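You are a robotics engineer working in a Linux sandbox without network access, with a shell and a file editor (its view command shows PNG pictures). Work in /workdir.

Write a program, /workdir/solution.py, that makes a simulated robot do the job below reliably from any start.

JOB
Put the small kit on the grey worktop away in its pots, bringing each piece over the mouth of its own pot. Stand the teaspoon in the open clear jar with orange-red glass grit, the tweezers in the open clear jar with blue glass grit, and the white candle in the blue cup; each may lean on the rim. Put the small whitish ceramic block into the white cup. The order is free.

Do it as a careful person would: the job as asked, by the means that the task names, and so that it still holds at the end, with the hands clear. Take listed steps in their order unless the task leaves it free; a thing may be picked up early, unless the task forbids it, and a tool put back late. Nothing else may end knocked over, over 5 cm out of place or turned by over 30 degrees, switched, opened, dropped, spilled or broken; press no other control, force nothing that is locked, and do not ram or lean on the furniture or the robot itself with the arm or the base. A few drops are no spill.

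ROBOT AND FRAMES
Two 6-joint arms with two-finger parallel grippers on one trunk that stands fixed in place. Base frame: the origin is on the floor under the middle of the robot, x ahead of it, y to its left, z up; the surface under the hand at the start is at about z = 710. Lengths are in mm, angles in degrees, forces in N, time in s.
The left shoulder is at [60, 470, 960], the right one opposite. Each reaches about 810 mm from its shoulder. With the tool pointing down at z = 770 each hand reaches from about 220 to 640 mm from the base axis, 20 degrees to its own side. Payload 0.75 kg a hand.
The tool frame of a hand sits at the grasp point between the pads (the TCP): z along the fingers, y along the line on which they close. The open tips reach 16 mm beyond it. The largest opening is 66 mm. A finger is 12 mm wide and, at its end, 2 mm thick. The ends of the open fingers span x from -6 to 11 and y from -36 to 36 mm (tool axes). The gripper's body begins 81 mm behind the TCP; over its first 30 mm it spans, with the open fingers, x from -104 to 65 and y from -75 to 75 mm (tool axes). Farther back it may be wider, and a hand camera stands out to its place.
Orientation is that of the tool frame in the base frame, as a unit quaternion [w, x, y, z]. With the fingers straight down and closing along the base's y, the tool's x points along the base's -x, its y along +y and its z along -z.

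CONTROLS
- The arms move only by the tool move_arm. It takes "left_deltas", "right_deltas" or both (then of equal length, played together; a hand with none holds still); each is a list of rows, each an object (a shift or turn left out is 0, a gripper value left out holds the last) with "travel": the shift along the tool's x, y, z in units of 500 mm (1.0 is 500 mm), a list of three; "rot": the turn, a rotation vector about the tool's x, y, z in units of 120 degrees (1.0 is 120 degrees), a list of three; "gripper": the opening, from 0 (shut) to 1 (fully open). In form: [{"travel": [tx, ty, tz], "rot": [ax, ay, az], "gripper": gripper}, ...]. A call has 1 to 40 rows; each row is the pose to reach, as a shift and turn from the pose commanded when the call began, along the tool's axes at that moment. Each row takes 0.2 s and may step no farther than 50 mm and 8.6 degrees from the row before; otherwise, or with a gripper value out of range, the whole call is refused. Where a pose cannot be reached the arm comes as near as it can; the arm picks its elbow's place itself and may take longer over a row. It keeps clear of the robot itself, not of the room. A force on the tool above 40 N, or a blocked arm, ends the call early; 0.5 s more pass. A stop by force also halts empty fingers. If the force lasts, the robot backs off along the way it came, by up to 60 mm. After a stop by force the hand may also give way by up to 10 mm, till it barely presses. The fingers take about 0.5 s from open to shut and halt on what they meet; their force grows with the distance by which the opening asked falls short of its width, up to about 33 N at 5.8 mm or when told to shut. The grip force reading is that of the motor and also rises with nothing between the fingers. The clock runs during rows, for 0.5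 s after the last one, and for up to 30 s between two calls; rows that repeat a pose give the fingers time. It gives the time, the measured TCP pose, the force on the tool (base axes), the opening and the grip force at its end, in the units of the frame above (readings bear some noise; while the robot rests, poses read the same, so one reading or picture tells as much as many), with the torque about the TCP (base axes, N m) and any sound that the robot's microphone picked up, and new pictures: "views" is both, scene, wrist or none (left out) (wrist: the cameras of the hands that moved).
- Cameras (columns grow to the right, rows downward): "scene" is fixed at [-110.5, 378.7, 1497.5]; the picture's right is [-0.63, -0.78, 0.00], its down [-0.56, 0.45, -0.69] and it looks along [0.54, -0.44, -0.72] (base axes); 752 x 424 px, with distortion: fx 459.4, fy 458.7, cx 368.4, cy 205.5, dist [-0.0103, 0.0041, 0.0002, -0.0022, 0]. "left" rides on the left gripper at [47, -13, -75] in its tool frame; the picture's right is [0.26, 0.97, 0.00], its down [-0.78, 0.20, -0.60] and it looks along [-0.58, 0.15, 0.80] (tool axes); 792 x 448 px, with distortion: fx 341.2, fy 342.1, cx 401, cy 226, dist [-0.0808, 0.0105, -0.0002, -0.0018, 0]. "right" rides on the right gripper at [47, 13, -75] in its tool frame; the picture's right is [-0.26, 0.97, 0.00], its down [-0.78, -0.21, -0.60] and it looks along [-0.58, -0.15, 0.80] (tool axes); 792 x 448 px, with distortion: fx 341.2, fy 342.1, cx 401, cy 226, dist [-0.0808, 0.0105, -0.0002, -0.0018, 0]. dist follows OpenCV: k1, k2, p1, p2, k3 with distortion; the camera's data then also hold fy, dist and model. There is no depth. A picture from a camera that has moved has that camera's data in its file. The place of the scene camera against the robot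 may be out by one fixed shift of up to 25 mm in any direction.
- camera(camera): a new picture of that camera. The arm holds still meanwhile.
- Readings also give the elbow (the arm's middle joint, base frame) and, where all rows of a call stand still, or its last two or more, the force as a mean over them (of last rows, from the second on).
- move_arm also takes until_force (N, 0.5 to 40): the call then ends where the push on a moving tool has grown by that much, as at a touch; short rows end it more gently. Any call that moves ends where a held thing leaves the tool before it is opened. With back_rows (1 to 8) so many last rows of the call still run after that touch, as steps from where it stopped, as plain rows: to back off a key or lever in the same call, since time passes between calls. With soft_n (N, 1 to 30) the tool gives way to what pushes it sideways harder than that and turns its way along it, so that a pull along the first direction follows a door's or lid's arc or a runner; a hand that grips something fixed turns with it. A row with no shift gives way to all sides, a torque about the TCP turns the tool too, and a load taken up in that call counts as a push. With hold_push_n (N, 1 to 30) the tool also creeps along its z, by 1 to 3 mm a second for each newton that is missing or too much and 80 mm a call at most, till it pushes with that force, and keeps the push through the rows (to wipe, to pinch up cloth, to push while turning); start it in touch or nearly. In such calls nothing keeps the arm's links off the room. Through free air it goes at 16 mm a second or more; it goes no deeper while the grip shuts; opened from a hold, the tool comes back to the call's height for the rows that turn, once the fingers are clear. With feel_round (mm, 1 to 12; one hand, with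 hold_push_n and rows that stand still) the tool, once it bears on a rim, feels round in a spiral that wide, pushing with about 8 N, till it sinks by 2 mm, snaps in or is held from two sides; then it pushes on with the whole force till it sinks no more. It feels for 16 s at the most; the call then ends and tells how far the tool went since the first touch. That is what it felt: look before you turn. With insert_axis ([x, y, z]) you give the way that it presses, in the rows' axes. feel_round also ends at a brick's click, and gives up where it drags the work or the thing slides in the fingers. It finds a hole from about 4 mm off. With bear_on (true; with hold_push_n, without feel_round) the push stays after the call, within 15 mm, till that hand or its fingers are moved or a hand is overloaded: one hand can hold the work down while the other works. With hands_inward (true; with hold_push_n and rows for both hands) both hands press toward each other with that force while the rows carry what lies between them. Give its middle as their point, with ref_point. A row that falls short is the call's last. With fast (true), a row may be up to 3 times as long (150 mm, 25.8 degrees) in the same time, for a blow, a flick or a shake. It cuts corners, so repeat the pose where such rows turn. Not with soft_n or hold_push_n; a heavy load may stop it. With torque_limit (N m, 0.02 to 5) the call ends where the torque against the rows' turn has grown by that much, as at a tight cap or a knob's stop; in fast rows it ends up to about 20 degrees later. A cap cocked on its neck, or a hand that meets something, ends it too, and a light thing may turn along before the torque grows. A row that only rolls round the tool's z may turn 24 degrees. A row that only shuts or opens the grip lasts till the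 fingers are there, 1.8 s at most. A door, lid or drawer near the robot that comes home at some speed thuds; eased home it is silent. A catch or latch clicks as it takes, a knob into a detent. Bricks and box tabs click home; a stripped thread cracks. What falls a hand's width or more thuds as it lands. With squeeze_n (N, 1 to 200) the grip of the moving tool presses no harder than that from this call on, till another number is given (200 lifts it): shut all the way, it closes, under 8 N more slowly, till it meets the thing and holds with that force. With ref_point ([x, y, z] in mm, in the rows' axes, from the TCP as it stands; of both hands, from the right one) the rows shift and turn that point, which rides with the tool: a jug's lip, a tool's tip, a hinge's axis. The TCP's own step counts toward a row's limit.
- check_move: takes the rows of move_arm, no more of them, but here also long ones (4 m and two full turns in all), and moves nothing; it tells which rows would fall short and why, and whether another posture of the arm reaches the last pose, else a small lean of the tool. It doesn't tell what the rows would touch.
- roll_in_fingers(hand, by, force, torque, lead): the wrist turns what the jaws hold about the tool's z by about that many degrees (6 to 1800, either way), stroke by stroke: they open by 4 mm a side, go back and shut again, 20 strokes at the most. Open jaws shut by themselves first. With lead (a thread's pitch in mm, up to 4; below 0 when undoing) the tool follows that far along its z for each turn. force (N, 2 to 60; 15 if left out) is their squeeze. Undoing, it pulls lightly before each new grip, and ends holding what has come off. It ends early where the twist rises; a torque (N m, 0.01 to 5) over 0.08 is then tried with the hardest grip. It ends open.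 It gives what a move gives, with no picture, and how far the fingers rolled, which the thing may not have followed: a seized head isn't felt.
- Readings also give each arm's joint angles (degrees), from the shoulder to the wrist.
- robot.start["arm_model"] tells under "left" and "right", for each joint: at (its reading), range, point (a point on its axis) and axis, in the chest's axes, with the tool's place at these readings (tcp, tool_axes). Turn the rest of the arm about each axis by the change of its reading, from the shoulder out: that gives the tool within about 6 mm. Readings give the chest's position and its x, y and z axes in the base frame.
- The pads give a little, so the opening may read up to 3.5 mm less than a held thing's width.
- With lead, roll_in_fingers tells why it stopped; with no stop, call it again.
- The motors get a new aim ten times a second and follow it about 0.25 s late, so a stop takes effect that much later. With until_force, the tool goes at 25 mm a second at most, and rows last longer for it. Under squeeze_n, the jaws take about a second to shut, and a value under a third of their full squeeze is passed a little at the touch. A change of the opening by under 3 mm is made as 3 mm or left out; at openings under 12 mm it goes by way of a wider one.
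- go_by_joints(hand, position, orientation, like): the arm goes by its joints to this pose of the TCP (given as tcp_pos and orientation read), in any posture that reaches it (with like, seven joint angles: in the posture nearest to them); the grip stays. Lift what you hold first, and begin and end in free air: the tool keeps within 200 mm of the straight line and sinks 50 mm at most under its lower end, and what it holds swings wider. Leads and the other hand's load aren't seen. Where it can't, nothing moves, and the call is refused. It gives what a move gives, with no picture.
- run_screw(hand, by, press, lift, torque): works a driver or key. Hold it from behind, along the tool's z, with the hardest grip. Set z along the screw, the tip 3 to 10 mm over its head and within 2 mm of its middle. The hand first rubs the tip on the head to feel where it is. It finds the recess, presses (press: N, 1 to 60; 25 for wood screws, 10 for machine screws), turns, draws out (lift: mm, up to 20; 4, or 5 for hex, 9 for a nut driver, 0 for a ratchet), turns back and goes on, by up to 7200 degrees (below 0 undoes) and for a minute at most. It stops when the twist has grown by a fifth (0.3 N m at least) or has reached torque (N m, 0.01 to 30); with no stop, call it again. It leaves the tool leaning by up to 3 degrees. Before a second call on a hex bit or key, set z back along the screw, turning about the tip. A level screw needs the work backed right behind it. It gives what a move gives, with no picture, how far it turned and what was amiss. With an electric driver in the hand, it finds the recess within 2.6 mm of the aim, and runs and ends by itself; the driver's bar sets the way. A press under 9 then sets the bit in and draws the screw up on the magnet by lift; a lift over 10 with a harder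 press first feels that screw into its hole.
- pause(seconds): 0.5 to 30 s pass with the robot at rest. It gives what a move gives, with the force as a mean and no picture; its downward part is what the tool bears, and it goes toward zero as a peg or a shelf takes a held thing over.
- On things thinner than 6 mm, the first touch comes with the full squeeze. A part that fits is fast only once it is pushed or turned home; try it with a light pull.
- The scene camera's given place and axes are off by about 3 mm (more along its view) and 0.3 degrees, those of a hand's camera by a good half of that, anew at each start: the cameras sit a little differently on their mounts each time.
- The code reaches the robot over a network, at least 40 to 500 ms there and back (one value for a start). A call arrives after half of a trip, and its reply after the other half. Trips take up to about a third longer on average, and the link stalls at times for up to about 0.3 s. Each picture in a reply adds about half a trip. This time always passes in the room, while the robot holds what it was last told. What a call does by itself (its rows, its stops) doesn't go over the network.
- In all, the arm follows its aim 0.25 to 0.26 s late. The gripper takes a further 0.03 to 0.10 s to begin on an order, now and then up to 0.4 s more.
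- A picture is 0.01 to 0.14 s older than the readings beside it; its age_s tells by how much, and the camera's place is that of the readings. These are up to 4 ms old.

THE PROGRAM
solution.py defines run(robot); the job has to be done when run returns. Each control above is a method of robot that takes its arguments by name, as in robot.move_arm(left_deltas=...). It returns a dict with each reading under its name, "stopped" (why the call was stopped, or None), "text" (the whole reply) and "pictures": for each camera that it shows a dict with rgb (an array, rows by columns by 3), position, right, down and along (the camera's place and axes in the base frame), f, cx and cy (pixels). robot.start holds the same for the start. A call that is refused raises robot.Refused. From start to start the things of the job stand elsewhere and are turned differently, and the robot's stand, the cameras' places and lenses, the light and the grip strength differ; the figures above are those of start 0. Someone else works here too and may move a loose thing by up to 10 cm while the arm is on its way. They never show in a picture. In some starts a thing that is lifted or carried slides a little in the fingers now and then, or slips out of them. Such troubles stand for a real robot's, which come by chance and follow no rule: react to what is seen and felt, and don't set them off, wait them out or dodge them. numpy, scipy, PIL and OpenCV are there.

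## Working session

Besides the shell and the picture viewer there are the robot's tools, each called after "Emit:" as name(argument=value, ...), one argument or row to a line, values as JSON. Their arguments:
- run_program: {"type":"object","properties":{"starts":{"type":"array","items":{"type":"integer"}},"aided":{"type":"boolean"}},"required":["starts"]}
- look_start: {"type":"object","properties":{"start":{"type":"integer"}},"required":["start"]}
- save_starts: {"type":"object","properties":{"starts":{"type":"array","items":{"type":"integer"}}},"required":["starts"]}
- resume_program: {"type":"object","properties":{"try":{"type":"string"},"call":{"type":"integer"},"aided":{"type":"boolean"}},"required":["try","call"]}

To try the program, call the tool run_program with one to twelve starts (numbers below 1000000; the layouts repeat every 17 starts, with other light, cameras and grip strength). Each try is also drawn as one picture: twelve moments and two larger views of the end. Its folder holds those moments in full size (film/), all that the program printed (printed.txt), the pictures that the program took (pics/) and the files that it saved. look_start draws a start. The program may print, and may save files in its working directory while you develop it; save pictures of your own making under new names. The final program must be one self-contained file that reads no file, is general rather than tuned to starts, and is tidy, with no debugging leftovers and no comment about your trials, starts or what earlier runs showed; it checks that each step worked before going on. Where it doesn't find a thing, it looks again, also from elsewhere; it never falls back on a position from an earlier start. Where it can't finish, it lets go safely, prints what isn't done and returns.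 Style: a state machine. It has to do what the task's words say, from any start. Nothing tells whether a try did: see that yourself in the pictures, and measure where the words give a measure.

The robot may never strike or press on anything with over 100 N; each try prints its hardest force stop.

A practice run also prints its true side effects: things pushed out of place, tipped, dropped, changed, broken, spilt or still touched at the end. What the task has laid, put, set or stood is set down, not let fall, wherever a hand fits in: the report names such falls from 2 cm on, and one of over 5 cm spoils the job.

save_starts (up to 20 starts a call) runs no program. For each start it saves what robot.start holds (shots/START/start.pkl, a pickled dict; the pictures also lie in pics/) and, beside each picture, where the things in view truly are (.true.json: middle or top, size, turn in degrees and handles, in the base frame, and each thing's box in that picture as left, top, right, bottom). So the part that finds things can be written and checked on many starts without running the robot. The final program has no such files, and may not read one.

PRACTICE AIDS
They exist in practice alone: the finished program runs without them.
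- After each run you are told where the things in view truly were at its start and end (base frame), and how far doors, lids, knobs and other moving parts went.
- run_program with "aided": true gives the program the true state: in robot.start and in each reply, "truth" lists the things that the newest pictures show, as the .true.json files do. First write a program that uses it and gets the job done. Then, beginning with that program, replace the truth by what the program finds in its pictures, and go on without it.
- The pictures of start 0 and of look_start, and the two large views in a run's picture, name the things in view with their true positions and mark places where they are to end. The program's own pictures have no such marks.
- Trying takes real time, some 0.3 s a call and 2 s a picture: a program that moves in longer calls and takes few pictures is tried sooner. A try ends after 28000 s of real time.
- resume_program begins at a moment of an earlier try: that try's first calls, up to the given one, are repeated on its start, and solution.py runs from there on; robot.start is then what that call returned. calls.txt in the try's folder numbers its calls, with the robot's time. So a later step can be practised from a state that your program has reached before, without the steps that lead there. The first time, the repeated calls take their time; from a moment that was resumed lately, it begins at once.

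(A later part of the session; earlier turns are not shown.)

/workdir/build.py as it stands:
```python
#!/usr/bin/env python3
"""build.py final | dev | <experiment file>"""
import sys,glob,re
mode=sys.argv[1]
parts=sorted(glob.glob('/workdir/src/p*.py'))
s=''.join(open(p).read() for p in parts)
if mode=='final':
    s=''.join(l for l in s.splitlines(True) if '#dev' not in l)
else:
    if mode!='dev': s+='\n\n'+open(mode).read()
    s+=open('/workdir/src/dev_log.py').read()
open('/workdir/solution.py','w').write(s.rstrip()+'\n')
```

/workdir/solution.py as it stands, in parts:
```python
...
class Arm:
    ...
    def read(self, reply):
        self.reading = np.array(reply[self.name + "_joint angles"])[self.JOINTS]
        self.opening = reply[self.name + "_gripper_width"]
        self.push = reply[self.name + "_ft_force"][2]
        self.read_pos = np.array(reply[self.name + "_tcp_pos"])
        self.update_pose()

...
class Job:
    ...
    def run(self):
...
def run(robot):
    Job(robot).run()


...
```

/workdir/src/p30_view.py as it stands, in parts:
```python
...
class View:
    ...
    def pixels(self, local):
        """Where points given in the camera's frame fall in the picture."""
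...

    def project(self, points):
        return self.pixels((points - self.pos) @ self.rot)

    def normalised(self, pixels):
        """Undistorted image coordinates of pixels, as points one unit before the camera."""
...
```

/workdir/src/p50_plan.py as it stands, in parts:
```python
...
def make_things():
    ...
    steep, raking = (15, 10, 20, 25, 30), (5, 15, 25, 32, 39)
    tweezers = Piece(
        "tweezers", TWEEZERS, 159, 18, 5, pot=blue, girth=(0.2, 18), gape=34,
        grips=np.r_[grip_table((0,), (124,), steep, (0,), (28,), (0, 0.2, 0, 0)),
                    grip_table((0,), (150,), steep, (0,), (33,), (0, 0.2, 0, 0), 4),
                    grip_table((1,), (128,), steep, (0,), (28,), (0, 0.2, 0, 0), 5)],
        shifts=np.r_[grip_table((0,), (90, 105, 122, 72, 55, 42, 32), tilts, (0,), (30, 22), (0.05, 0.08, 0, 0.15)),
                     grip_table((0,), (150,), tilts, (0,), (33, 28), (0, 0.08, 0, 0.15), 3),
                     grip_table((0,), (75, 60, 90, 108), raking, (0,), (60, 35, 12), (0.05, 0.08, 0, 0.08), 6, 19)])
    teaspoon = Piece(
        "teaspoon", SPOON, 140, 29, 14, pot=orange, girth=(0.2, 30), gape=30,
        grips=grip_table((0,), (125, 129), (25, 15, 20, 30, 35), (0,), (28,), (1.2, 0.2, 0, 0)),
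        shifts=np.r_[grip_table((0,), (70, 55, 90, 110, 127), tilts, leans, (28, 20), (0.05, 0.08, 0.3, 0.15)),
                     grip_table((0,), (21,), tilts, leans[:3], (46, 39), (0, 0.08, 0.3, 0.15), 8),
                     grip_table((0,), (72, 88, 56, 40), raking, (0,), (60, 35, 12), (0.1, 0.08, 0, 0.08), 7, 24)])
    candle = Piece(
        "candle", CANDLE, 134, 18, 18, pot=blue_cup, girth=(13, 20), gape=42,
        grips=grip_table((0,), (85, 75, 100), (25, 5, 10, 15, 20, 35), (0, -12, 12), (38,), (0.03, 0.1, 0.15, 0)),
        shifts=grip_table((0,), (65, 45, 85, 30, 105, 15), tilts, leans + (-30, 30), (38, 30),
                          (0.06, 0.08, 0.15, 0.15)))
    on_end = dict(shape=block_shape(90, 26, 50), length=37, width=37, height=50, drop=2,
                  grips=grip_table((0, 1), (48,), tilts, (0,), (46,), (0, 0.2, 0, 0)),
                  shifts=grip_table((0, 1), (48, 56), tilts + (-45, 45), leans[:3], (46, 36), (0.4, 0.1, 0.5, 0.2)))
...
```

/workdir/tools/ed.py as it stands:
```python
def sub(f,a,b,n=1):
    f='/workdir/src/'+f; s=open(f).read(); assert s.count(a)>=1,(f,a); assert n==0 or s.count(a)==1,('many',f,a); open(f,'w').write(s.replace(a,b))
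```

```bash
cd /workdir && cp -r src /tmp/src_bak10 && cat tools/plantest.py | head -60 && cat tools/ed.py
```

```text
import sys; sys.path.insert(0,'/workdir/tools')
from dev import *
import time
def setup(s):
    rob=Rob(); rob.start=pickle.load(open(f'/workdir/shots/{s}/start.pkl','rb')); J=S.Job(rob); b=J.bench
    for a in J.arms: a.q=a.home; a.pos,a.rot=a.pose_at(a.q)
    T=truth_of(s)
    for t in b.things:
        if t.name in T: t.put(np.r_[T[t.name]['c'][:2],T[t.name]['yaw']+(90 if t.name=='candle' else 0)])
        else: t.pos=np.array({12:[530,200,710.],13:[498,106,710.]}[s])
    b.shelf_x=T['candle']['c'][0]+297; b.edge_x=b.shelf_x-375
    for a in J.arms: a.follow=lambda path,a=a:len(path) and put(a,path[-1])
    return J
def put(a,q): a.q=q; a.pos,a.rot=a.pose_at(q)
N=[]
S.note=lambda *a:N.append(a)
def go(b,a,q):
    N.clear(); r=S.route(b,a,q); put(a,q); w=N[-1][2] if N else None
    return str(len(r))+('' if w is None or w[1]>0 else '*' if w[0]>10 else '**')
def play(J,verbose=True):
    b=J.bench; out=[]
    for _ in range(9):
        if J.choose().name!='APPROACH': break
        p,pl=J.piece,J.picking; a=pl.arm; o=p.name[:4]+f" {a.name[0]}{pl.grip[:7 if pl.grip[6] else 6].astype(int)} {pl.merit:.0f}"
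        try:
            go(b,a.partner,a.partner.home); a.opening=pl.grip[5]; R=[go(b,a,pl.postures[0])]; nb=pl.nearby; p0=(p.pos,p.yaw); a.hold=S.hold_for(p,pl.grip); p.pos=None; a.opening=10; S.rise(b,a)
            if nb:
                m,y=nb; put(a,a.solve(*S.grasp_poses(p,pl.grip,m,y)[:2],np.sign(a.q[4]))); a.hold=None; p.put(np.r_[m[:2],y]); p.shifted+=1; S.rise(b,a); o+=f" NUDGE {(m-p0[0])[:2].astype(int)} {y-p0[1]:.0f}"
            elif pl.shifting:
                la,m,y=S.plan_lay(b,a,p,pl.grip); R+=[go(b,a,la)]; p.put(np.r_[m[:2],y]); p.shifted+=1; a.hold=None; o+=f" SHIFT->{m[:2].astype(int)} {y:.0f}"
            else:
                pc=S.plan_place(b,a,a.hold,a.q); W=S.plan_watch(b,pc,p,[]); o+=f" w{len(W)}"
                R+=[go(b,a.partner,W[0]),go(b,a,pc.postures[0])]; a.hold=None; p.pot.content=p; a.opening=p.gape; S.rise(b,a); R+=[go(b,a,a.home),go(b,a.partner,a.partner.home)]
            o+=' '+''.join(R)
        except (S.Trouble,IndexError) as t: o+=f' !!{t}'; out.append(o); break
        out.append(' '.join(o.split()))
    return ' | '.join(out)+(' LEFT' if any(p.pot.content is None for p in J.pieces) else '')
if __name__=='__main__':
  for s in map(int,sys.argv[1:]):
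    t0=time.time(); print(s,play(setup(s)),round(time.time()-t0,1),flush=True)
def sub(f,a,b,n=1):
    f='/workdir/src/'+f; s=open(f).read(); assert s.count(a)>=1,(f,a); assert n==0 or s.count(a)==1,('many',f,a); open(f,'w').write(s.replace(a,b))
```

```bash
cd /workdir && ./build.py final && python3 -c "import ast;ast.parse(open('solution.py').read());print('ok')" && wc -l solution.py && grep -n "note(\|EXTRA\|true_state\|#dev\|robot.last\|truth\|open(" solution.py | head; awk 'length>120{print FILENAME": "FNR": "length}' solution.py | head -20
```

```text
ok
1848 solution.py
```

```bash
cd /workdir && export OMP_NUM_THREADS=1 && ./build.py dev && python3 tools/plantest.py 2 2>&1 | cut -c1-500 | head; python3 - <<'E'
import sys; sys.path.insert(0,'tools')
from ed import sub
sub('p50_plan.py',"(60, 35, 12), (0.05, 0.08, 0, 0.08), 6, 19)","(60, 35, 12), (0.05, 0.08, 0, 0.12), 6, 19)")
sub('p50_plan.py',"(60, 35, 12), (0.1, 0.08, 0, 0.08), 7, 24)","(60, 35, 12), (0.1, 0.08, 0, 0.12), 7, 24)")
E
./build.py dev && python3 tools/plantest.py 2 2>&1 | cut -c1-500 | head
```

```text
2 bloc r[ 0 48 0 0 1 46] 24 w287 11111 | twee l[ 0 60 39 0 1 12 -19] 7 NUDGE [-76 -22] 0 1 | twee r[ 0 150 15 0 1 33] 18 w1198 11211 | teas r[ 0 125 15 0 1 28] 12 w750 11211 | cand l[ 0 85 25 12 1 38] 20 w643 11211 8.9
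2 bloc r[ 0 48 0 0 1 46] 24 w287 11111 | twee l[ 0 108 32 0 1 60 -19] 6 NUDGE [-76 -22] 0 2 | twee r[ 0 150 15 0 1 33] 18 w1198 11211 | teas r[ 0 125 15 0 1 28] 12 w750 11211 | cand l[ 0 85 25 12 1 38] 20 w643 11211 9.3
```

```bash
cd /workdir && cat > tools/unused.py <<'E'
import ast,sys,collections,subprocess
subprocess.run(['/workdir/build.py','final'])
src=open('/workdir/solution.py').read(); t=ast.parse(src)
loads=collections.Counter(); attrs=collections.Counter()
for n in ast.walk(t):
    if isinstance(n,ast.Name) and isinstance(n.ctx,ast.Load): loads[n.id]+=1
    if isinstance(n,ast.Attribute) and isinstance(n.ctx,ast.Load): attrs[n.attr]+=1
for n in ast.walk(t):
    if isinstance(n,(ast.FunctionDef,ast.ClassDef)) and not loads[n.name] and not attrs[n.name] and not n.name.startswith('__'): print('def',n.name)
    if isinstance(n,(ast.Import,ast.ImportFrom)):
        for a in n.names:
            if not loads[(a.asname or a.name)]: print('import',a.name)
    if isinstance(n,ast.Attribute) and isinstance(n.ctx,ast.Store) and not attrs[n.attr]: print('attr',n.attr,n.lineno)
for f in ast.walk(t):
    if isinstance(f,ast.FunctionDef):
        L={n.id for n in ast.walk(f) if isinstance(n,ast.Name) and isinstance(n.ctx,ast.Load)}
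        S={n.id for n in ast.walk(f) if isinstance(n,ast.Name) and isinstance(n.ctx,ast.Store)}|{a.arg for a in f.args.args}
        u=S-L-{'_','self'}
        if u: print('local',f.name,u)
for n in t.body:
    if isinstance(n,ast.Assign):
        for x in ast.walk(n.targets[0]):
            if isinstance(x,ast.Name) and not loads[x.id]: print('global',x.id)
import builtins
defined=set(dir(builtins))
for n in ast.walk(t):
    if isinstance(n,ast.Name) and isinstance(n.ctx,ast.Store): defined.add(n.id)
    if isinstance(n,(ast.FunctionDef,ast.ClassDef)): defined.add(n.name)
    if isinstance(n,ast.arg): defined.add(n.arg)
    if isinstance(n,ast.alias): defined.add(n.asname or n.name)
    if isinstance(n,ast.ExceptHandler) and n.name: defined.add(n.name)
print('undefined',set(loads)-defined)
E
python3 tools/unused.py | head -40; ./build.py dev
```

```text
def project
def survey
def choose
def approach
def rake
def grasp
def nudge
def lay
def watch
def carry
def release
def check
def recover
undefined set()
```

```bash
cd /workdir && python3 - <<'E'
import sys; sys.path.insert(0,'tools')
from ed import sub
sub('p30_view.py',"""    def project(self, points):
        return self.pixels((points - self.pos) @ self.rot)

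""","")
open('src/dev_log.py','a').write("View.project = lambda self, points: self.pixels((points - self.pos) @ self.rot)\n")
E
./build.py final && python3 -c "import ast;ast.parse(open('solution.py').read());print('ok')" && cp solution.py /tmp/final_v1.py && tail -5 solution.py && df -h /workdir | tail -1 && free -m | head -2
```

```text
ok
        return State.DONE


def run(robot):
    Job(robot).run()
/dev/vda        252G  5.3G   76G   7% /
               total        used        free      shared  buff/cache   available
Mem:            3984         363        3515          13         336        3621
```

Emit:
run_program(
  starts=[1003,1004,1005,1006,1007,1008,1009,1010],
)

```text
start 1003: the program ran to its end; ended at 599 s after 360 calls; force stops 0; side effects: none; picture: runs/020_start1003/film.png
truly, at the start (base frame, mm): teaspoon middle [320.0, -46.0, 717.0], turned -102.0 degrees; jar use orange top [486.0, -21.0, 714.0], turned -41.0 degrees; tweezers middle [394.0, 130.0, 711.0], turned -108.0 degrees; jar use blue top [535.0, 119.0, 714.0], turned 84.0 degrees; spare candle middle [353.0, 330.0, 719.0], turned -90.0 degrees; cup top [514.0, 292.0, 714.0], turned 98.0 degrees; tall kiln post middle [416.0, -239.0, 735.0], turned -169.0 degrees; mixing cup middle [533.0, -159.0, 738.0], turned 73.0 degrees; tweezers arm middle [390.0, 118.0, 715.0], turned to -0.0 degrees (shut 0.0, open 4.0); frit jar middle [535.0, 119.0, 767.0], turned 84.0 degrees; mixing cup middle [514.0, 292.0, 738.0], turned 98.0 degrees; jar lid middle [700.0, 239.0, 968.0], turned -109.0 degrees; frit stock jar middle [704.0, 229.0, 1065.0], turned -82.0 degrees; jar lid middle [704.0, 159.0, 968.0], turned -94.0 degrees; frit stock jar middle [699.0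, 310.0, 1065.0], turned -84.0 degrees; frit stock jar middle [700.0, 239.0, 916.0], turned -109.0 degrees
truly, at the end (base frame, mm): teaspoon middle [498.0, -23.0, 785.0], turned 169.0 degrees; tweezers middle [549.0, 112.0, 792.0], turned 153.0 degrees; jar use blue top [535.0, 119.0, 714.0], turned 84.0 degrees; spare candle middle [515.0, 290.0, 781.0], turned 108.0 degrees; cup top [516.0, 292.0, 714.0], turned 98.0 degrees; tall kiln post middle [539.0, -158.0, 739.0], turned 150.0 degrees; mixing cup middle [534.0, -159.0, 738.0], turned 73.0 degrees; jar lid middle [699.0, 310.0, 1117.0], turned -84.0 degrees; frit stock jar middle [699.0, 310.0, 1065.0], turned -84.0 degrees; frit stock jar middle [701.0, 397.0, 1065.0], turned -89.0 degrees; powder stock jar middle [704.0, -333.0, 1137.0], turned -108.0 degrees; jar lid middle [693.0, -293.0, 1012.0], turned -86.0 degrees; jar lid middle [704.0, 229.0, 1117.0], turned -82.0 degrees; powder stock jar middle [701.0, -259.0, 1137.0], turned -105.0 degrees; powder stock jar middle [704.0, -413.0, 1137.0], turned -111.0 degrees; frit stock jar middle [704.0, 229.0, 1065.0], turned -82.0 degrees
truly, parts that move: tweezers arm turns from 0 (shut) to 4 (open) degrees: -0 at the start, -0 to -0 on the way, -0 at the end
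Not confirmed: the teaspoon was not seen in the jar with orange-red grit.

start 1004: the program ran to its end; ended at 445 s after 316 calls; force stops 0; side effects: none; picture: runs/020_start1004/film.png
truly, at the start (base frame, mm): teaspoon middle [352.0, -229.0, 717.0], turned -101.0 degrees; jar use orange top [478.0, -43.0, 714.0], turned 106.0 degrees; tweezers middle [477.0, 353.0, 711.0], turned 81.0 degrees; jar use blue top [462.0, 92.0, 714.0], turned 93.0 degrees; spare candle middle [353.0, 280.0, 719.0], turned -90.0 degrees; cup top [512.0, 207.0, 714.0], turned 129.0 degrees; tall kiln post middle [515.0, -339.0, 735.0], turned -6.0 degrees; mixing cup middle [490.0, -208.0, 738.0], turned 45.0 degrees; frit jar middle [478.0, -43.0, 767.0], turned 106.0 degrees; jar lid middle [698.0, -197.0, 1012.0], turned -96.0 degrees; frit jar middle [462.0, 92.0, 767.0], turned 93.0 degrees; powder stock jar middle [698.0, -197.0, 960.0], turned -96.0 degrees; jar lid middle [694.0, -271.0, 1012.0], turned -89.0 degrees; jar lid middle [705.0, -110.0, 1012.0], turned -82.0 degrees; powder stock jar middle [694.0, -271.0, 960.0], turned -89.0 degrees; powder stock jar middle [705.0, -110.0, 960.0], turned -82.0 degrees
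truly, at the end (base frame, mm): teaspoon middle [490.0, -45.0, 785.0], turned 169.0 degrees; jar use orange top [478.0, -43.0, 714.0], turned 106.0 degrees; tweezers middle [454.0, 103.0, 797.0], turned 128.0 degrees; jar use blue top [462.0, 92.0, 714.0], turned 93.0 degrees; spare candle middle [516.0, 210.0, 781.0], turned 32.0 degrees; cup top [514.0, 206.0, 714.0], turned 129.0 degrees; tall kiln post middle [497.0, -211.0, 739.0], turned 51.0 degrees; mixing cup middle [491.0, -208.0, 738.0], turned 46.0 degrees; jar lid middle [701.0, 347.0, 1117.0], turned -89.0 degrees; frit stock jar middle [701.0, 347.0, 1065.0], turned -89.0 degrees; tweezers arm middle [454.0, 109.0, 808.0], turned to -0.0 degrees (shut 0.0, open 4.0); jar lid middle [699.0, 260.0, 1117.0], turned -84.0 degrees; jar lid middle [693.0, -343.0, 1012.0], turned -86.0 degrees; powder stock jar middle [701.0, -309.0, 1137.0], turned -105.0 degrees; frit stock jar middle [699.0, 260.0, 1065.0], turned -84.0 degrees; jar lid middle [700.0, 434.0, 1117.0], turned -91.0 degrees
truly, parts that move: tweezers arm turns from 0 (shut) to 4 (open) degrees: -0 at the start, -0 to -0 on the way, -0 at the end

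start 1005: the program ran to its end; ended at 638 s after 419 calls; force stops 0; side effects: none; picture: runs/020_start1005/film.png
truly, at the start (base frame, mm): teaspoon middle [356.0, -175.0, 717.0], turned -152.0 degrees; jar use orange top [524.0, -43.0, 714.0], turned 26.0 degrees; tweezers middle [435.0, 112.0, 711.0], turned 86.0 degrees; jar use blue top [498.0, 83.0, 714.0], turned 166.0 degrees; spare candle middle [353.0, 280.0, 719.0], turned -90.0 degrees; cup top [489.0, 192.0, 714.0], turned 88.0 degrees; tall kiln post middle [344.0, -278.0, 735.0], turned 170.0 degrees; mixing cup middle [533.0, -292.0, 738.0], turned 11.0 degrees; frit jar middle [524.0, -43.0, 767.0], turned 26.0 degrees; powder stock jar middle [698.0, -197.0, 960.0], turned -96.0 degrees; jar lid middle [698.0, -197.0, 1012.0], turned -96.0 degrees; frit jar middle [498.0, 83.0, 767.0], turned 166.0 degrees; tweezers arm middle [436.0, 125.0, 715.0], turned to -0.0 degrees (shut 0.0, open 4.0); powder stock jar middle [705.0, -110.0, 960.0], turned -82.0 degrees; jar lid middle [705.0, -110.0, 1012.0], turned -82.0 degrees; powder stock jar middle [694.0, -271.0, 960.0], turned -89.0 degrees
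truly, at the end (base frame, mm): teaspoon middle [538.0, -43.0, 788.0], turned -168.0 degrees; jar use orange top [524.0, -43.0, 714.0], turned 26.0 degrees; tweezers middle [495.0, 96.0, 791.0], turned -70.0 degrees; jar use blue top [498.0, 83.0, 714.0], turned 166.0 degrees; spare candle middle [492.0, 192.0, 781.0], turned 85.0 degrees; cup top [491.0, 191.0, 714.0], turned 88.0 degrees; tall kiln post middle [535.0, -294.0, 739.0], turned -119.0 degrees; mixing cup middle [534.0, -292.0, 738.0], turned 11.0 degrees; jar lid middle [693.0, -343.0, 1012.0], turned -86.0 degrees; powder stock jar middle [701.0, -309.0, 1137.0], turned -105.0 degrees; powder stock jar middle [704.0, -383.0, 1137.0], turned -108.0 degrees; frit stock jar middle [701.0, 347.0, 1065.0], turned -89.0 degrees; jar lid middle [694.0, -271.0, 1012.0], turned -89.0 degrees; jar lid middle [699.0, 260.0, 1117.0], turned -84.0 degrees; jar lid middle [701.0, -309.0, 1189.0], turned -105.0 degrees; frit stock jar middle [699.0, 260.0, 1065.0], turned -84.0 degrees
truly, parts that move: tweezers arm turns from 0 (shut) to 4 (open) degrees: -0 at the start, -0 to -0 on the way, -0 at the end
approach: the candle is not where it was

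start 1006: the program ran to its end; ended at 489 s after 319 calls; force stops 0; side effects: none; picture: runs/020_start1006/film.png
truly, at the start (base frame, mm): teaspoon middle [328.0, 30.0, 717.0], turned -161.0 degrees; jar use orange top [540.0, 41.0, 714.0], turned 122.0 degrees; tweezers middle [382.0, 141.0, 711.0], turned -33.0 degrees; jar use blue top [513.0, 214.0, 714.0], turned 46.0 degrees; spare candle middle [353.0, 380.0, 719.0], turned -90.0 degrees; cup top [518.0, 388.0, 714.0], turned -25.0 degrees; tall kiln post middle [471.0, -221.0, 735.0], turned 23.0 degrees; mixing cup middle [502.0, -130.0, 738.0], turned 144.0 degrees; frit jar middle [540.0, 41.0, 767.0], turned 122.0 degrees; jar lid middle [698.0, -97.0, 1012.0], turned -96.0 degrees; frit stock jar middle [704.0, 279.0, 1065.0], turned -82.0 degrees; frit stock jar middle [693.0, 204.0, 1065.0], turned -104.0 degrees; frit stock jar middle [699.0, 360.0, 1065.0], turned -84.0 degrees; jar lid middle [704.0, 279.0, 1117.0], turned -82.0 degrees; jar lid middle [705.0, -10.0, 1012.0], turned -82.0 degrees; jar lid middle [693.0, 204.0, 1117.0], turned -104.0 degrees
truly, at the end (base frame, mm): teaspoon middle [555.0, 44.0, 786.0], turned -167.0 degrees; jar use orange top [540.0, 41.0, 714.0], turned 122.0 degrees; tweezers middle [528.0, 213.0, 792.0], turned 164.0 degrees; jar use blue top [513.0, 214.0, 714.0], turned 46.0 degrees; spare candle middle [520.0, 388.0, 781.0], turned 90.0 degrees; cup top [519.0, 388.0, 714.0], turned -25.0 degrees; tall kiln post middle [509.0, -136.0, 739.0], turned 109.0 degrees; mixing cup middle [504.0, -130.0, 738.0], turned 145.0 degrees; powder stock jar middle [704.0, -363.0, 1137.0], turned -111.0 degrees; jar lid middle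 [699.0, 360.0, 1117.0], turned -84.0 degrees; powder stock jar middle [695.0, -437.0, 1137.0], turned -117.0 degrees; powder stock jar middle [704.0, -283.0, 1137.0], turned -108.0 degrees; jar lid middle [701.0, -357.0, 1012.0], turned -92.0 degrees; frit stock jar middle [699.0, 360.0, 1065.0], turned -84.0 degrees; jar lid middle [693.0, -243.0, 1012.0], turned -86.0 degrees; jar lid middle [704.0, 279.0, 1117.0], turned -82.0 degrees
truly, parts that move: tweezers arm turns from 0 (shut) to 4 (open) degrees: -0 at the start, -0 to -0 on the way, -0 at the end

start 1007: the program ran to its end; ended at 858 s after 568 calls; force stops 0; side effects: none; picture: runs/020_start1007/film.png
truly, at the start (base frame, mm): teaspoon middle [324.0, 70.0, 717.0], turned 97.0 degrees; jar use orange top [450.0, -16.0, 714.0], turned -101.0 degrees; tweezers middle [281.0, 240.0, 711.0], turned 178.0 degrees; jar use blue top [422.0, 110.0, 714.0], turned 126.0 degrees; spare candle middle [303.0, 330.0, 719.0], turned -90.0 degrees; cup top [442.0, 296.0, 714.0], turned -2.0 degrees; tall kiln post middle [299.0, -102.0, 735.0], turned 63.0 degrees; mixing cup middle [447.0, -270.0, 738.0], turned 7.0 degrees; frit stock jar middle [649.0, 310.0, 1065.0], turned -84.0 degrees; jar lid middle [651.0, 318.0, 968.0], turned -98.0 degrees; frit stock jar middle [651.0, 397.0, 1065.0], turned -89.0 degrees; jar lid middle [655.0, 404.0, 968.0], turned -104.0 degrees; jar lid middle [650.0, 239.0, 968.0], turned -109.0 degrees; frit stock jar middle [651.0, 318.0, 916.0], turned -98.0 degrees; jar lid middle [649.0, 310.0, 1117.0], turned -84.0 degrees; frit stock jar middle [654.0, 229.0, 1065.0], turned -82.0 degrees
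truly, at the end (base frame, mm): teaspoon middle [450.0, -4.0, 787.0], turned -96.0 degrees; jar use orange top [450.0, -16.0, 714.0], turned -101.0 degrees; tweezers middle [408.0, 105.0, 792.0], turned 9.0 degrees; jar use blue top [422.0, 110.0, 714.0], turned 126.0 degrees; spare candle middle [444.0, 297.0, 781.0], turned 101.0 degrees; cup top [444.0, 295.0, 714.0], turned -2.0 degrees; tall kiln post middle [451.0, -270.0, 739.0], turned -20.0 degrees; mixing cup middle [448.0, -269.0, 738.0], turned 7.0 degrees; jar lid middle [649.0, 310.0, 1117.0], turned -84.0 degrees; powder stock jar middle [654.0, -333.0, 1137.0], turned -108.0 degrees; jar lid middle [643.0, -293.0, 1012.0], turned -86.0 degrees; frit stock jar middle [649.0, 310.0, 1065.0], turned -84.0 degrees; jar lid middle [651.0, 397.0, 1117.0], turned -89.0 degrees; powder stock jar middle [651.0, -259.0, 1137.0], turned -105.0 degrees; powder stock jar middle [654.0, -413.0, 1137.0], turned -111.0 degrees; frit stock jar middle [651.0, 397.0, 1065.0], turned -89.0 degrees
truly, parts that move: tweezers arm turns from 0 (shut) to 4 (open) degrees: -0 at the start, -0 to -0 on the way, -0 at the end
approach: the block is not where it was
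lift: the right arm stopped: stopped in row 6 (right hand): the held thing left the tool; the commanded pose is now the measured one
approach: the teaspoon is not where it was
Not confirmed: the teaspoon was not seen in the jar with orange-red grit.

start 1008: the program ran to its end; ended at 690 s after 404 calls; force stops 0; side effects: none; picture: runs/020_start1008/film.png
truly, at the start (base frame, mm): teaspoon middle [391.0, -104.0, 717.0], turned 82.0 degrees; tweezers middle [319.0, 44.0, 711.0], turned -177.0 degrees; jar use blue top [483.0, 55.0, 714.0], turned -110.0 degrees; spare candle middle [303.0, 280.0, 719.0], turned -90.0 degrees; cup top [457.0, 164.0, 714.0], turned 155.0 degrees; tall kiln post middle [337.0, -379.0, 735.0], turned -45.0 degrees; mixing cup middle [432.0, -305.0, 738.0], turned -7.0 degrees; frit jar middle [483.0, 55.0, 767.0], turned -110.0 degrees; tweezers arm middle [306.0, 44.0, 715.0], turned to -0.0 degrees (shut 0.0, open 4.0); frit stock jar middle [643.0, 104.0, 1065.0], turned -104.0 degrees; mixing cup middle [457.0, 164.0, 738.0], turned 155.0 degrees; jar lid middle [654.0, 109.0, 968.0], turned -94.0 degrees; frit jar middle [486.0, -57.0, 767.0], turned -42.0 degrees; jar lid middle [656.0, -21.0, 1012.0], turned -95.0 degrees; powder stock jar middle [648.0, 3.0, 1137.0], turned -102.0 degrees; frit stock jar middle [654.0, 179.0, 1065.0], turned -82.0 degrees
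truly, at the end (base frame, mm): teaspoon middle [487.0, -45.0, 786.0], turned -86.0 degrees; tweezers middle [500.0, 57.0, 792.0], turned -163.0 degrees; jar use blue top [483.0, 55.0, 714.0], turned -110.0 degrees; spare candle middle [468.0, 164.0, 781.0], turned 99.0 degrees; cup top [459.0, 163.0, 714.0], turned 155.0 degrees; tall kiln post middle [431.0, -307.0, 739.0], turned -39.0 degrees; mixing cup middle [432.0, -305.0, 738.0], turned -7.0 degrees; powder stock jar middle [651.0, -309.0, 1137.0], turned -105.0 degrees; jar lid middle [643.0, -343.0, 1012.0], turned -86.0 degrees; powder stock jar middle [654.0, -383.0, 1137.0], turned -108.0 degrees; frit stock jar middle [651.0, 347.0, 1065.0], turned -89.0 degrees; jar lid middle [644.0, -271.0, 1012.0], turned -89.0 degrees; jar lid middle [651.0, -309.0, 1189.0], turned -105.0 degrees; frit stock jar middle [649.0, 260.0, 1065.0], turned -84.0 degrees; jar lid middle [654.0, -383.0, 1189.0], turned -108.0 degrees; powder stock jar middle [654.0, -234.0, 1137.0], turned -85.0 degrees
truly, parts that move: tweezers arm turns from 0 (shut) to 4 (open) degrees: -0 at the start, -0 to -0 on the way, -0 at the end
lift: the right arm stopped: stopped in row 9 (right hand): the held thing left the tool; the commanded pose is now the measured one

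start 1009: the program ran to its end; ended at 616 s after 409 calls; force stops 0; side effects: none; picture: runs/020_start1009/film.png
truly, at the start (base frame, mm): teaspoon middle [318.0, -85.0, 717.0], turned 14.0 degrees; jar use orange top [456.0, 11.0, 714.0], turned -70.0 degrees; tweezers middle [306.0, 232.0, 711.0], turned 65.0 degrees; jar use blue top [442.0, 115.0, 714.0], turned -170.0 degrees; spare candle middle [303.0, 330.0, 719.0], turned -90.0 degrees; cup top [445.0, 333.0, 714.0], turned 24.0 degrees; tall kiln post middle [434.0, -307.0, 735.0], turned -126.0 degrees; mixing cup middle [454.0, -110.0, 738.0], turned 110.0 degrees; frit jar middle [456.0, 11.0, 767.0], turned -70.0 degrees; jar lid middle [655.0, -60.0, 1012.0], turned -82.0 degrees; jar lid middle [648.0, -147.0, 1012.0], turned -96.0 degrees; powder stock jar middle [655.0, -60.0, 960.0], turned -82.0 degrees; powder stock jar middle [650.0, -24.0, 1137.0], turned -102.0 degrees; powder stock jar middle [648.0, -147.0, 960.0], turned -96.0 degrees; jar lid middle [656.0, 29.0, 1012.0], turned -95.0 degrees; powder stock jar middle [655.0, -105.0, 1137.0], turned -98.0 degrees
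truly, at the end (base frame, mm): teaspoon middle [452.0, 20.0, 783.0], turned -48.0 degrees; jar use orange top [456.0, 11.0, 714.0], turned -70.0 degrees; tweezers middle [431.0, 122.0, 795.0], turned 160.0 degrees; jar use blue top [442.0, 115.0, 714.0], turned -170.0 degrees; spare candle middle [446.0, 332.0, 781.0], turned 107.0 degrees; cup top [446.0, 333.0, 714.0], turned 24.0 degrees; tall kiln post middle [455.0, -113.0, 739.0], turned -139.0 degrees; mixing cup middle [454.0, -110.0, 738.0], turned 110.0 degrees; jar lid middle [649.0, 310.0, 1117.0], turned -84.0 degrees; jar lid middle [643.0, -293.0, 1012.0], turned -86.0 degrees; frit stock jar middle [649.0, 310.0, 1065.0], turned -84.0 degrees; jar lid middle [651.0, 397.0, 1117.0], turned -89.0 degrees; jar lid middle [651.0, -407.0, 1012.0], turned -92.0 degrees; frit stock jar middle [651.0, 397.0, 1065.0], turned -89.0 degrees; frit stock jar middle [650.0, 324.0, 1213.0], turned -88.0 degrees; jar lid middle [644.0, -221.0, 1012.0], turned -89.0 degrees
truly, parts that move: tweezers arm turns from 0 (shut) to 4 (open) degrees: -0 at the start, -0 to 0.2 on the way, -0 at the end
approach: the blue cup is not where it was

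start 1010: the program ran to its end; ended at 575 s after 410 calls; force stops 1, the hardest at 41 N; side effects: none; picture: runs/020_start1010/film.png
truly, at the start (base frame, mm): teaspoon middle [300.0, -121.0, 717.0], turned 177.0 degrees; jar use orange top [435.0, -63.0, 714.0], turned 148.0 degrees; tweezers middle [307.0, 220.0, 711.0], turned 170.0 degrees; jar use blue top [378.0, 58.0, 714.0], turned -149.0 degrees; spare candle middle [253.0, 280.0, 719.0], turned -90.0 degrees; cup top [426.0, 326.0, 714.0], turned -91.0 degrees; tall kiln post middle [294.0, -252.0, 735.0], turned 23.0 degrees; mixing cup middle [429.0, -246.0, 738.0], turned -92.0 degrees; jar lid middle [601.0, 268.0, 968.0], turned -98.0 degrees; frit stock jar middle [599.0, 260.0, 1065.0], turned -84.0 degrees; jar lid middle [600.0, 189.0, 968.0], turned -109.0 degrees; frit stock jar middle [604.0, 179.0, 1065.0], turned -82.0 degrees; frit stock jar middle [601.0, 268.0, 916.0], turned -98.0 degrees; frit stock jar middle [600.0, 189.0, 916.0], turned -109.0 degrees; frit stock jar middle [601.0, 347.0, 1065.0], turned -89.0 degrees; jar lid middle [605.0, 354.0, 968.0], turned -104.0 degrees
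truly, at the end (base frame, mm): teaspoon middle [431.0, -50.0, 786.0], turned -50.0 degrees; jar use orange top [435.0, -63.0, 714.0], turned 148.0 degrees; tweezers middle [375.0, 42.0, 792.0], turned 82.0 degrees; jar use blue top [378.0, 58.0, 714.0], turned -149.0 degrees; spare candle middle [428.0, 328.0, 781.0], turned 90.0 degrees; cup top [427.0, 325.0, 714.0], turned -91.0 degrees; tall kiln post middle [436.0, -247.0, 739.0], turned 179.0 degrees; mixing cup middle [430.0, -247.0, 738.0], turned -92.0 degrees; powder stock jar middle [601.0, -309.0, 1137.0], turned -105.0 degrees; jar lid middle [593.0, -343.0, 1012.0], turned -86.0 degrees; powder stock jar middle [604.0, -383.0, 1137.0], turned -108.0 degrees; jar lid middle [601.0, 347.0, 1117.0], turned -89.0 degrees; frit stock jar middle [601.0, 347.0, 1065.0], turned -89.0 degrees; jar lid middle [594.0, -271.0, 1012.0], turned -89.0 degrees; jar lid middle [599.0, 260.0, 1117.0], turned -84.0 degrees; frit stock jar middle [599.0, 260.0, 1065.0], turned -84.0 degrees
truly, parts that move: tweezers arm turns from 0 (shut) to 4 (open) degrees: -0 at the start, -0 to -0 on the way, -0 at the end
grasp: the right arm stopped: stopped in row 1 (right hand): the force on the tool passed its limit at 41 N (the readings are from after the stop); the commanded pose is now the measured one
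```

View /workdir/runs/020_start1003/film.png

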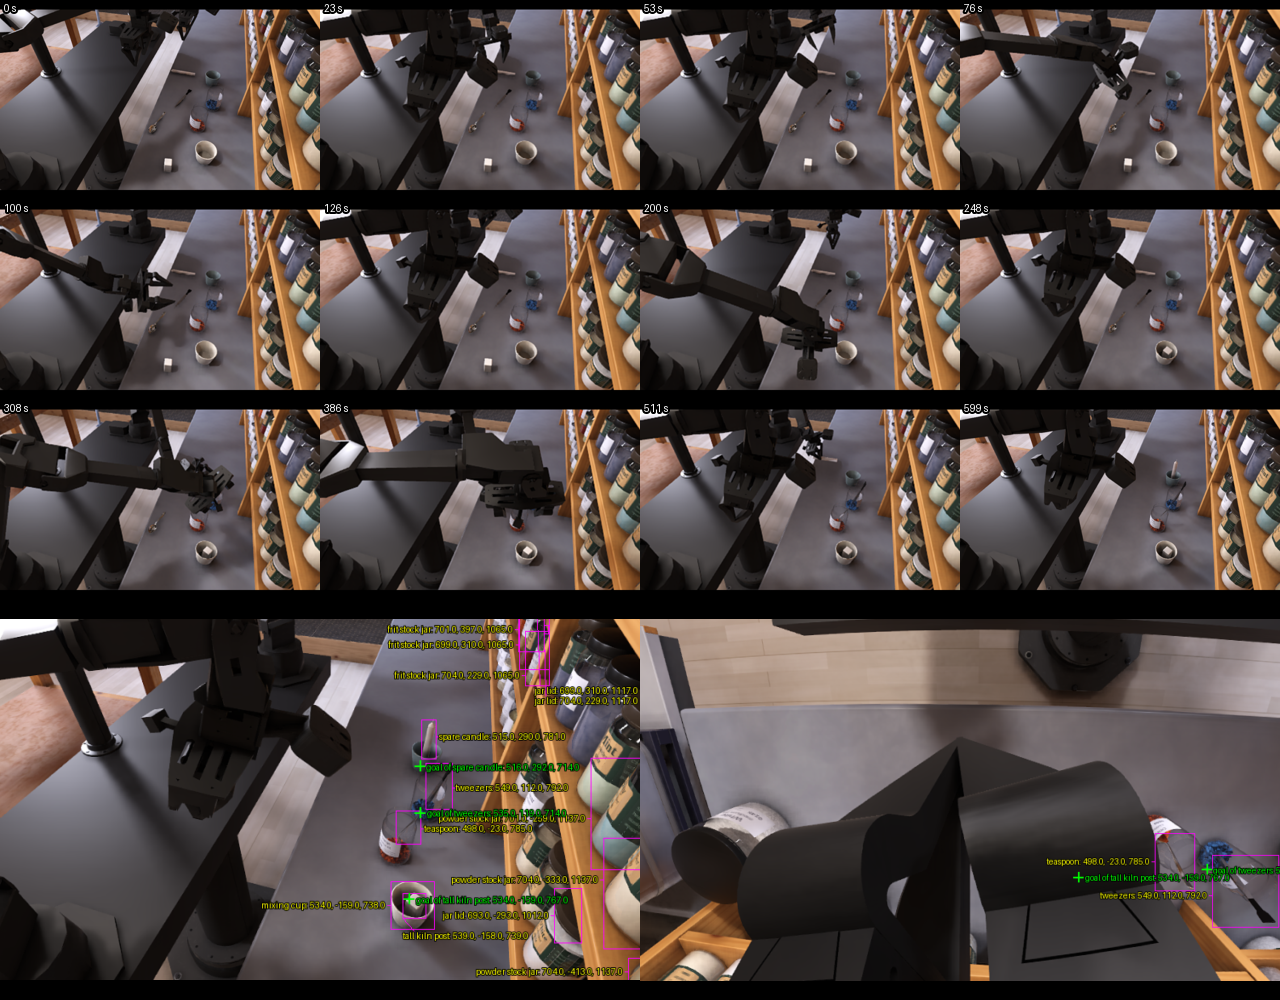

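View /workdir/runs/020_start1007/film.png

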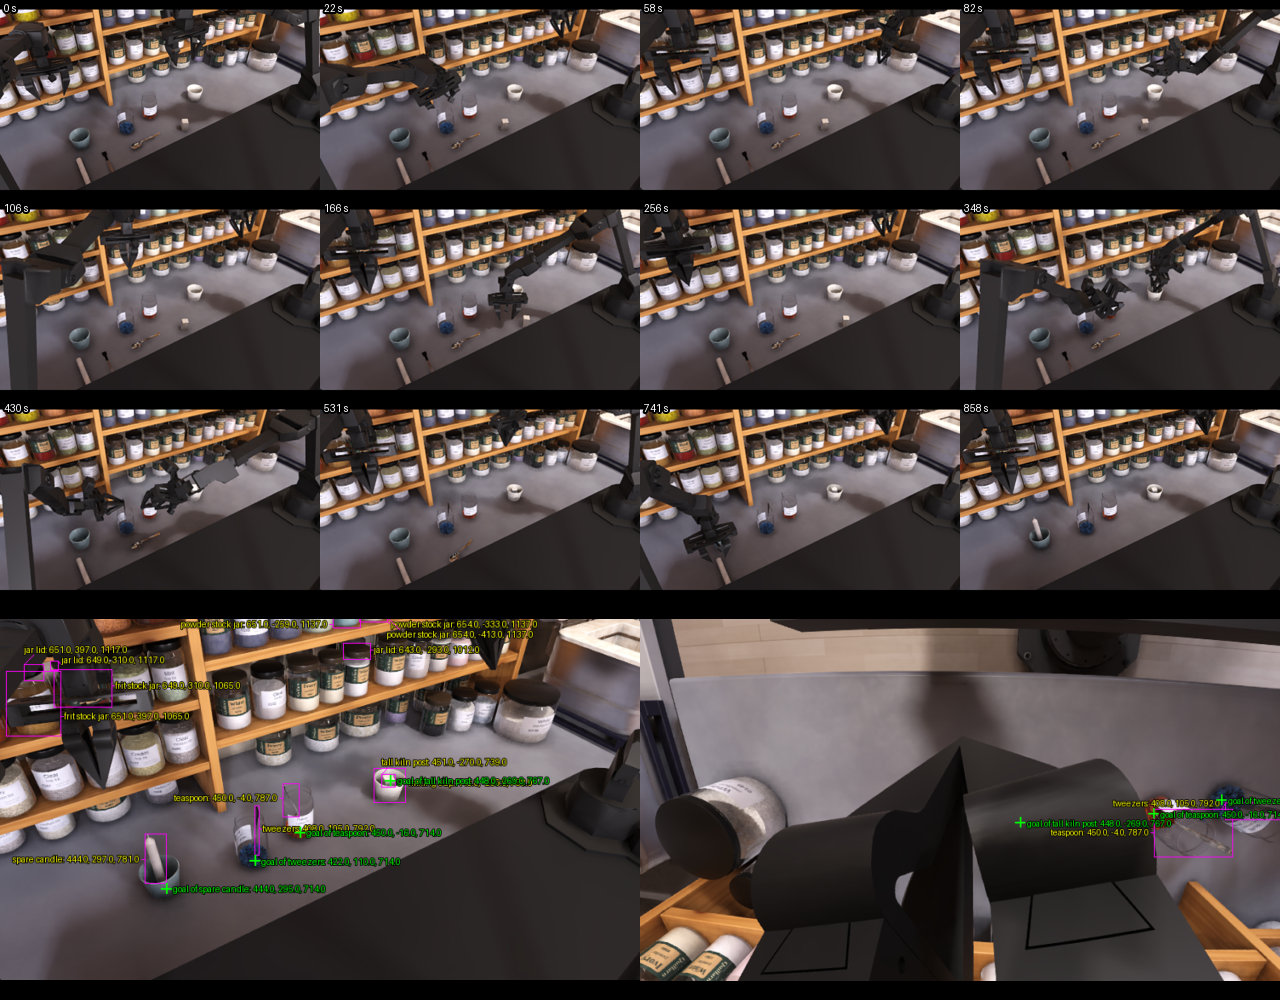

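```bash
cd /workdir; ls runs/020_start1003 runs/020_start1003/film | head -40; ls runs/020_start1003/pics | wc -l
```

```text
runs/020_start1003:
calls.txt
film
film.png
pics
printed.txt
solution.py

runs/020_start1003/film:
00_0s.png
01_23s.png
02_53s.png
03_76s.png
04_100s.png
05_126s.png
06_200s.png
07_248s.png
08_308s.png
09_386s.png
10_511s.png
11_599s.png
182
```

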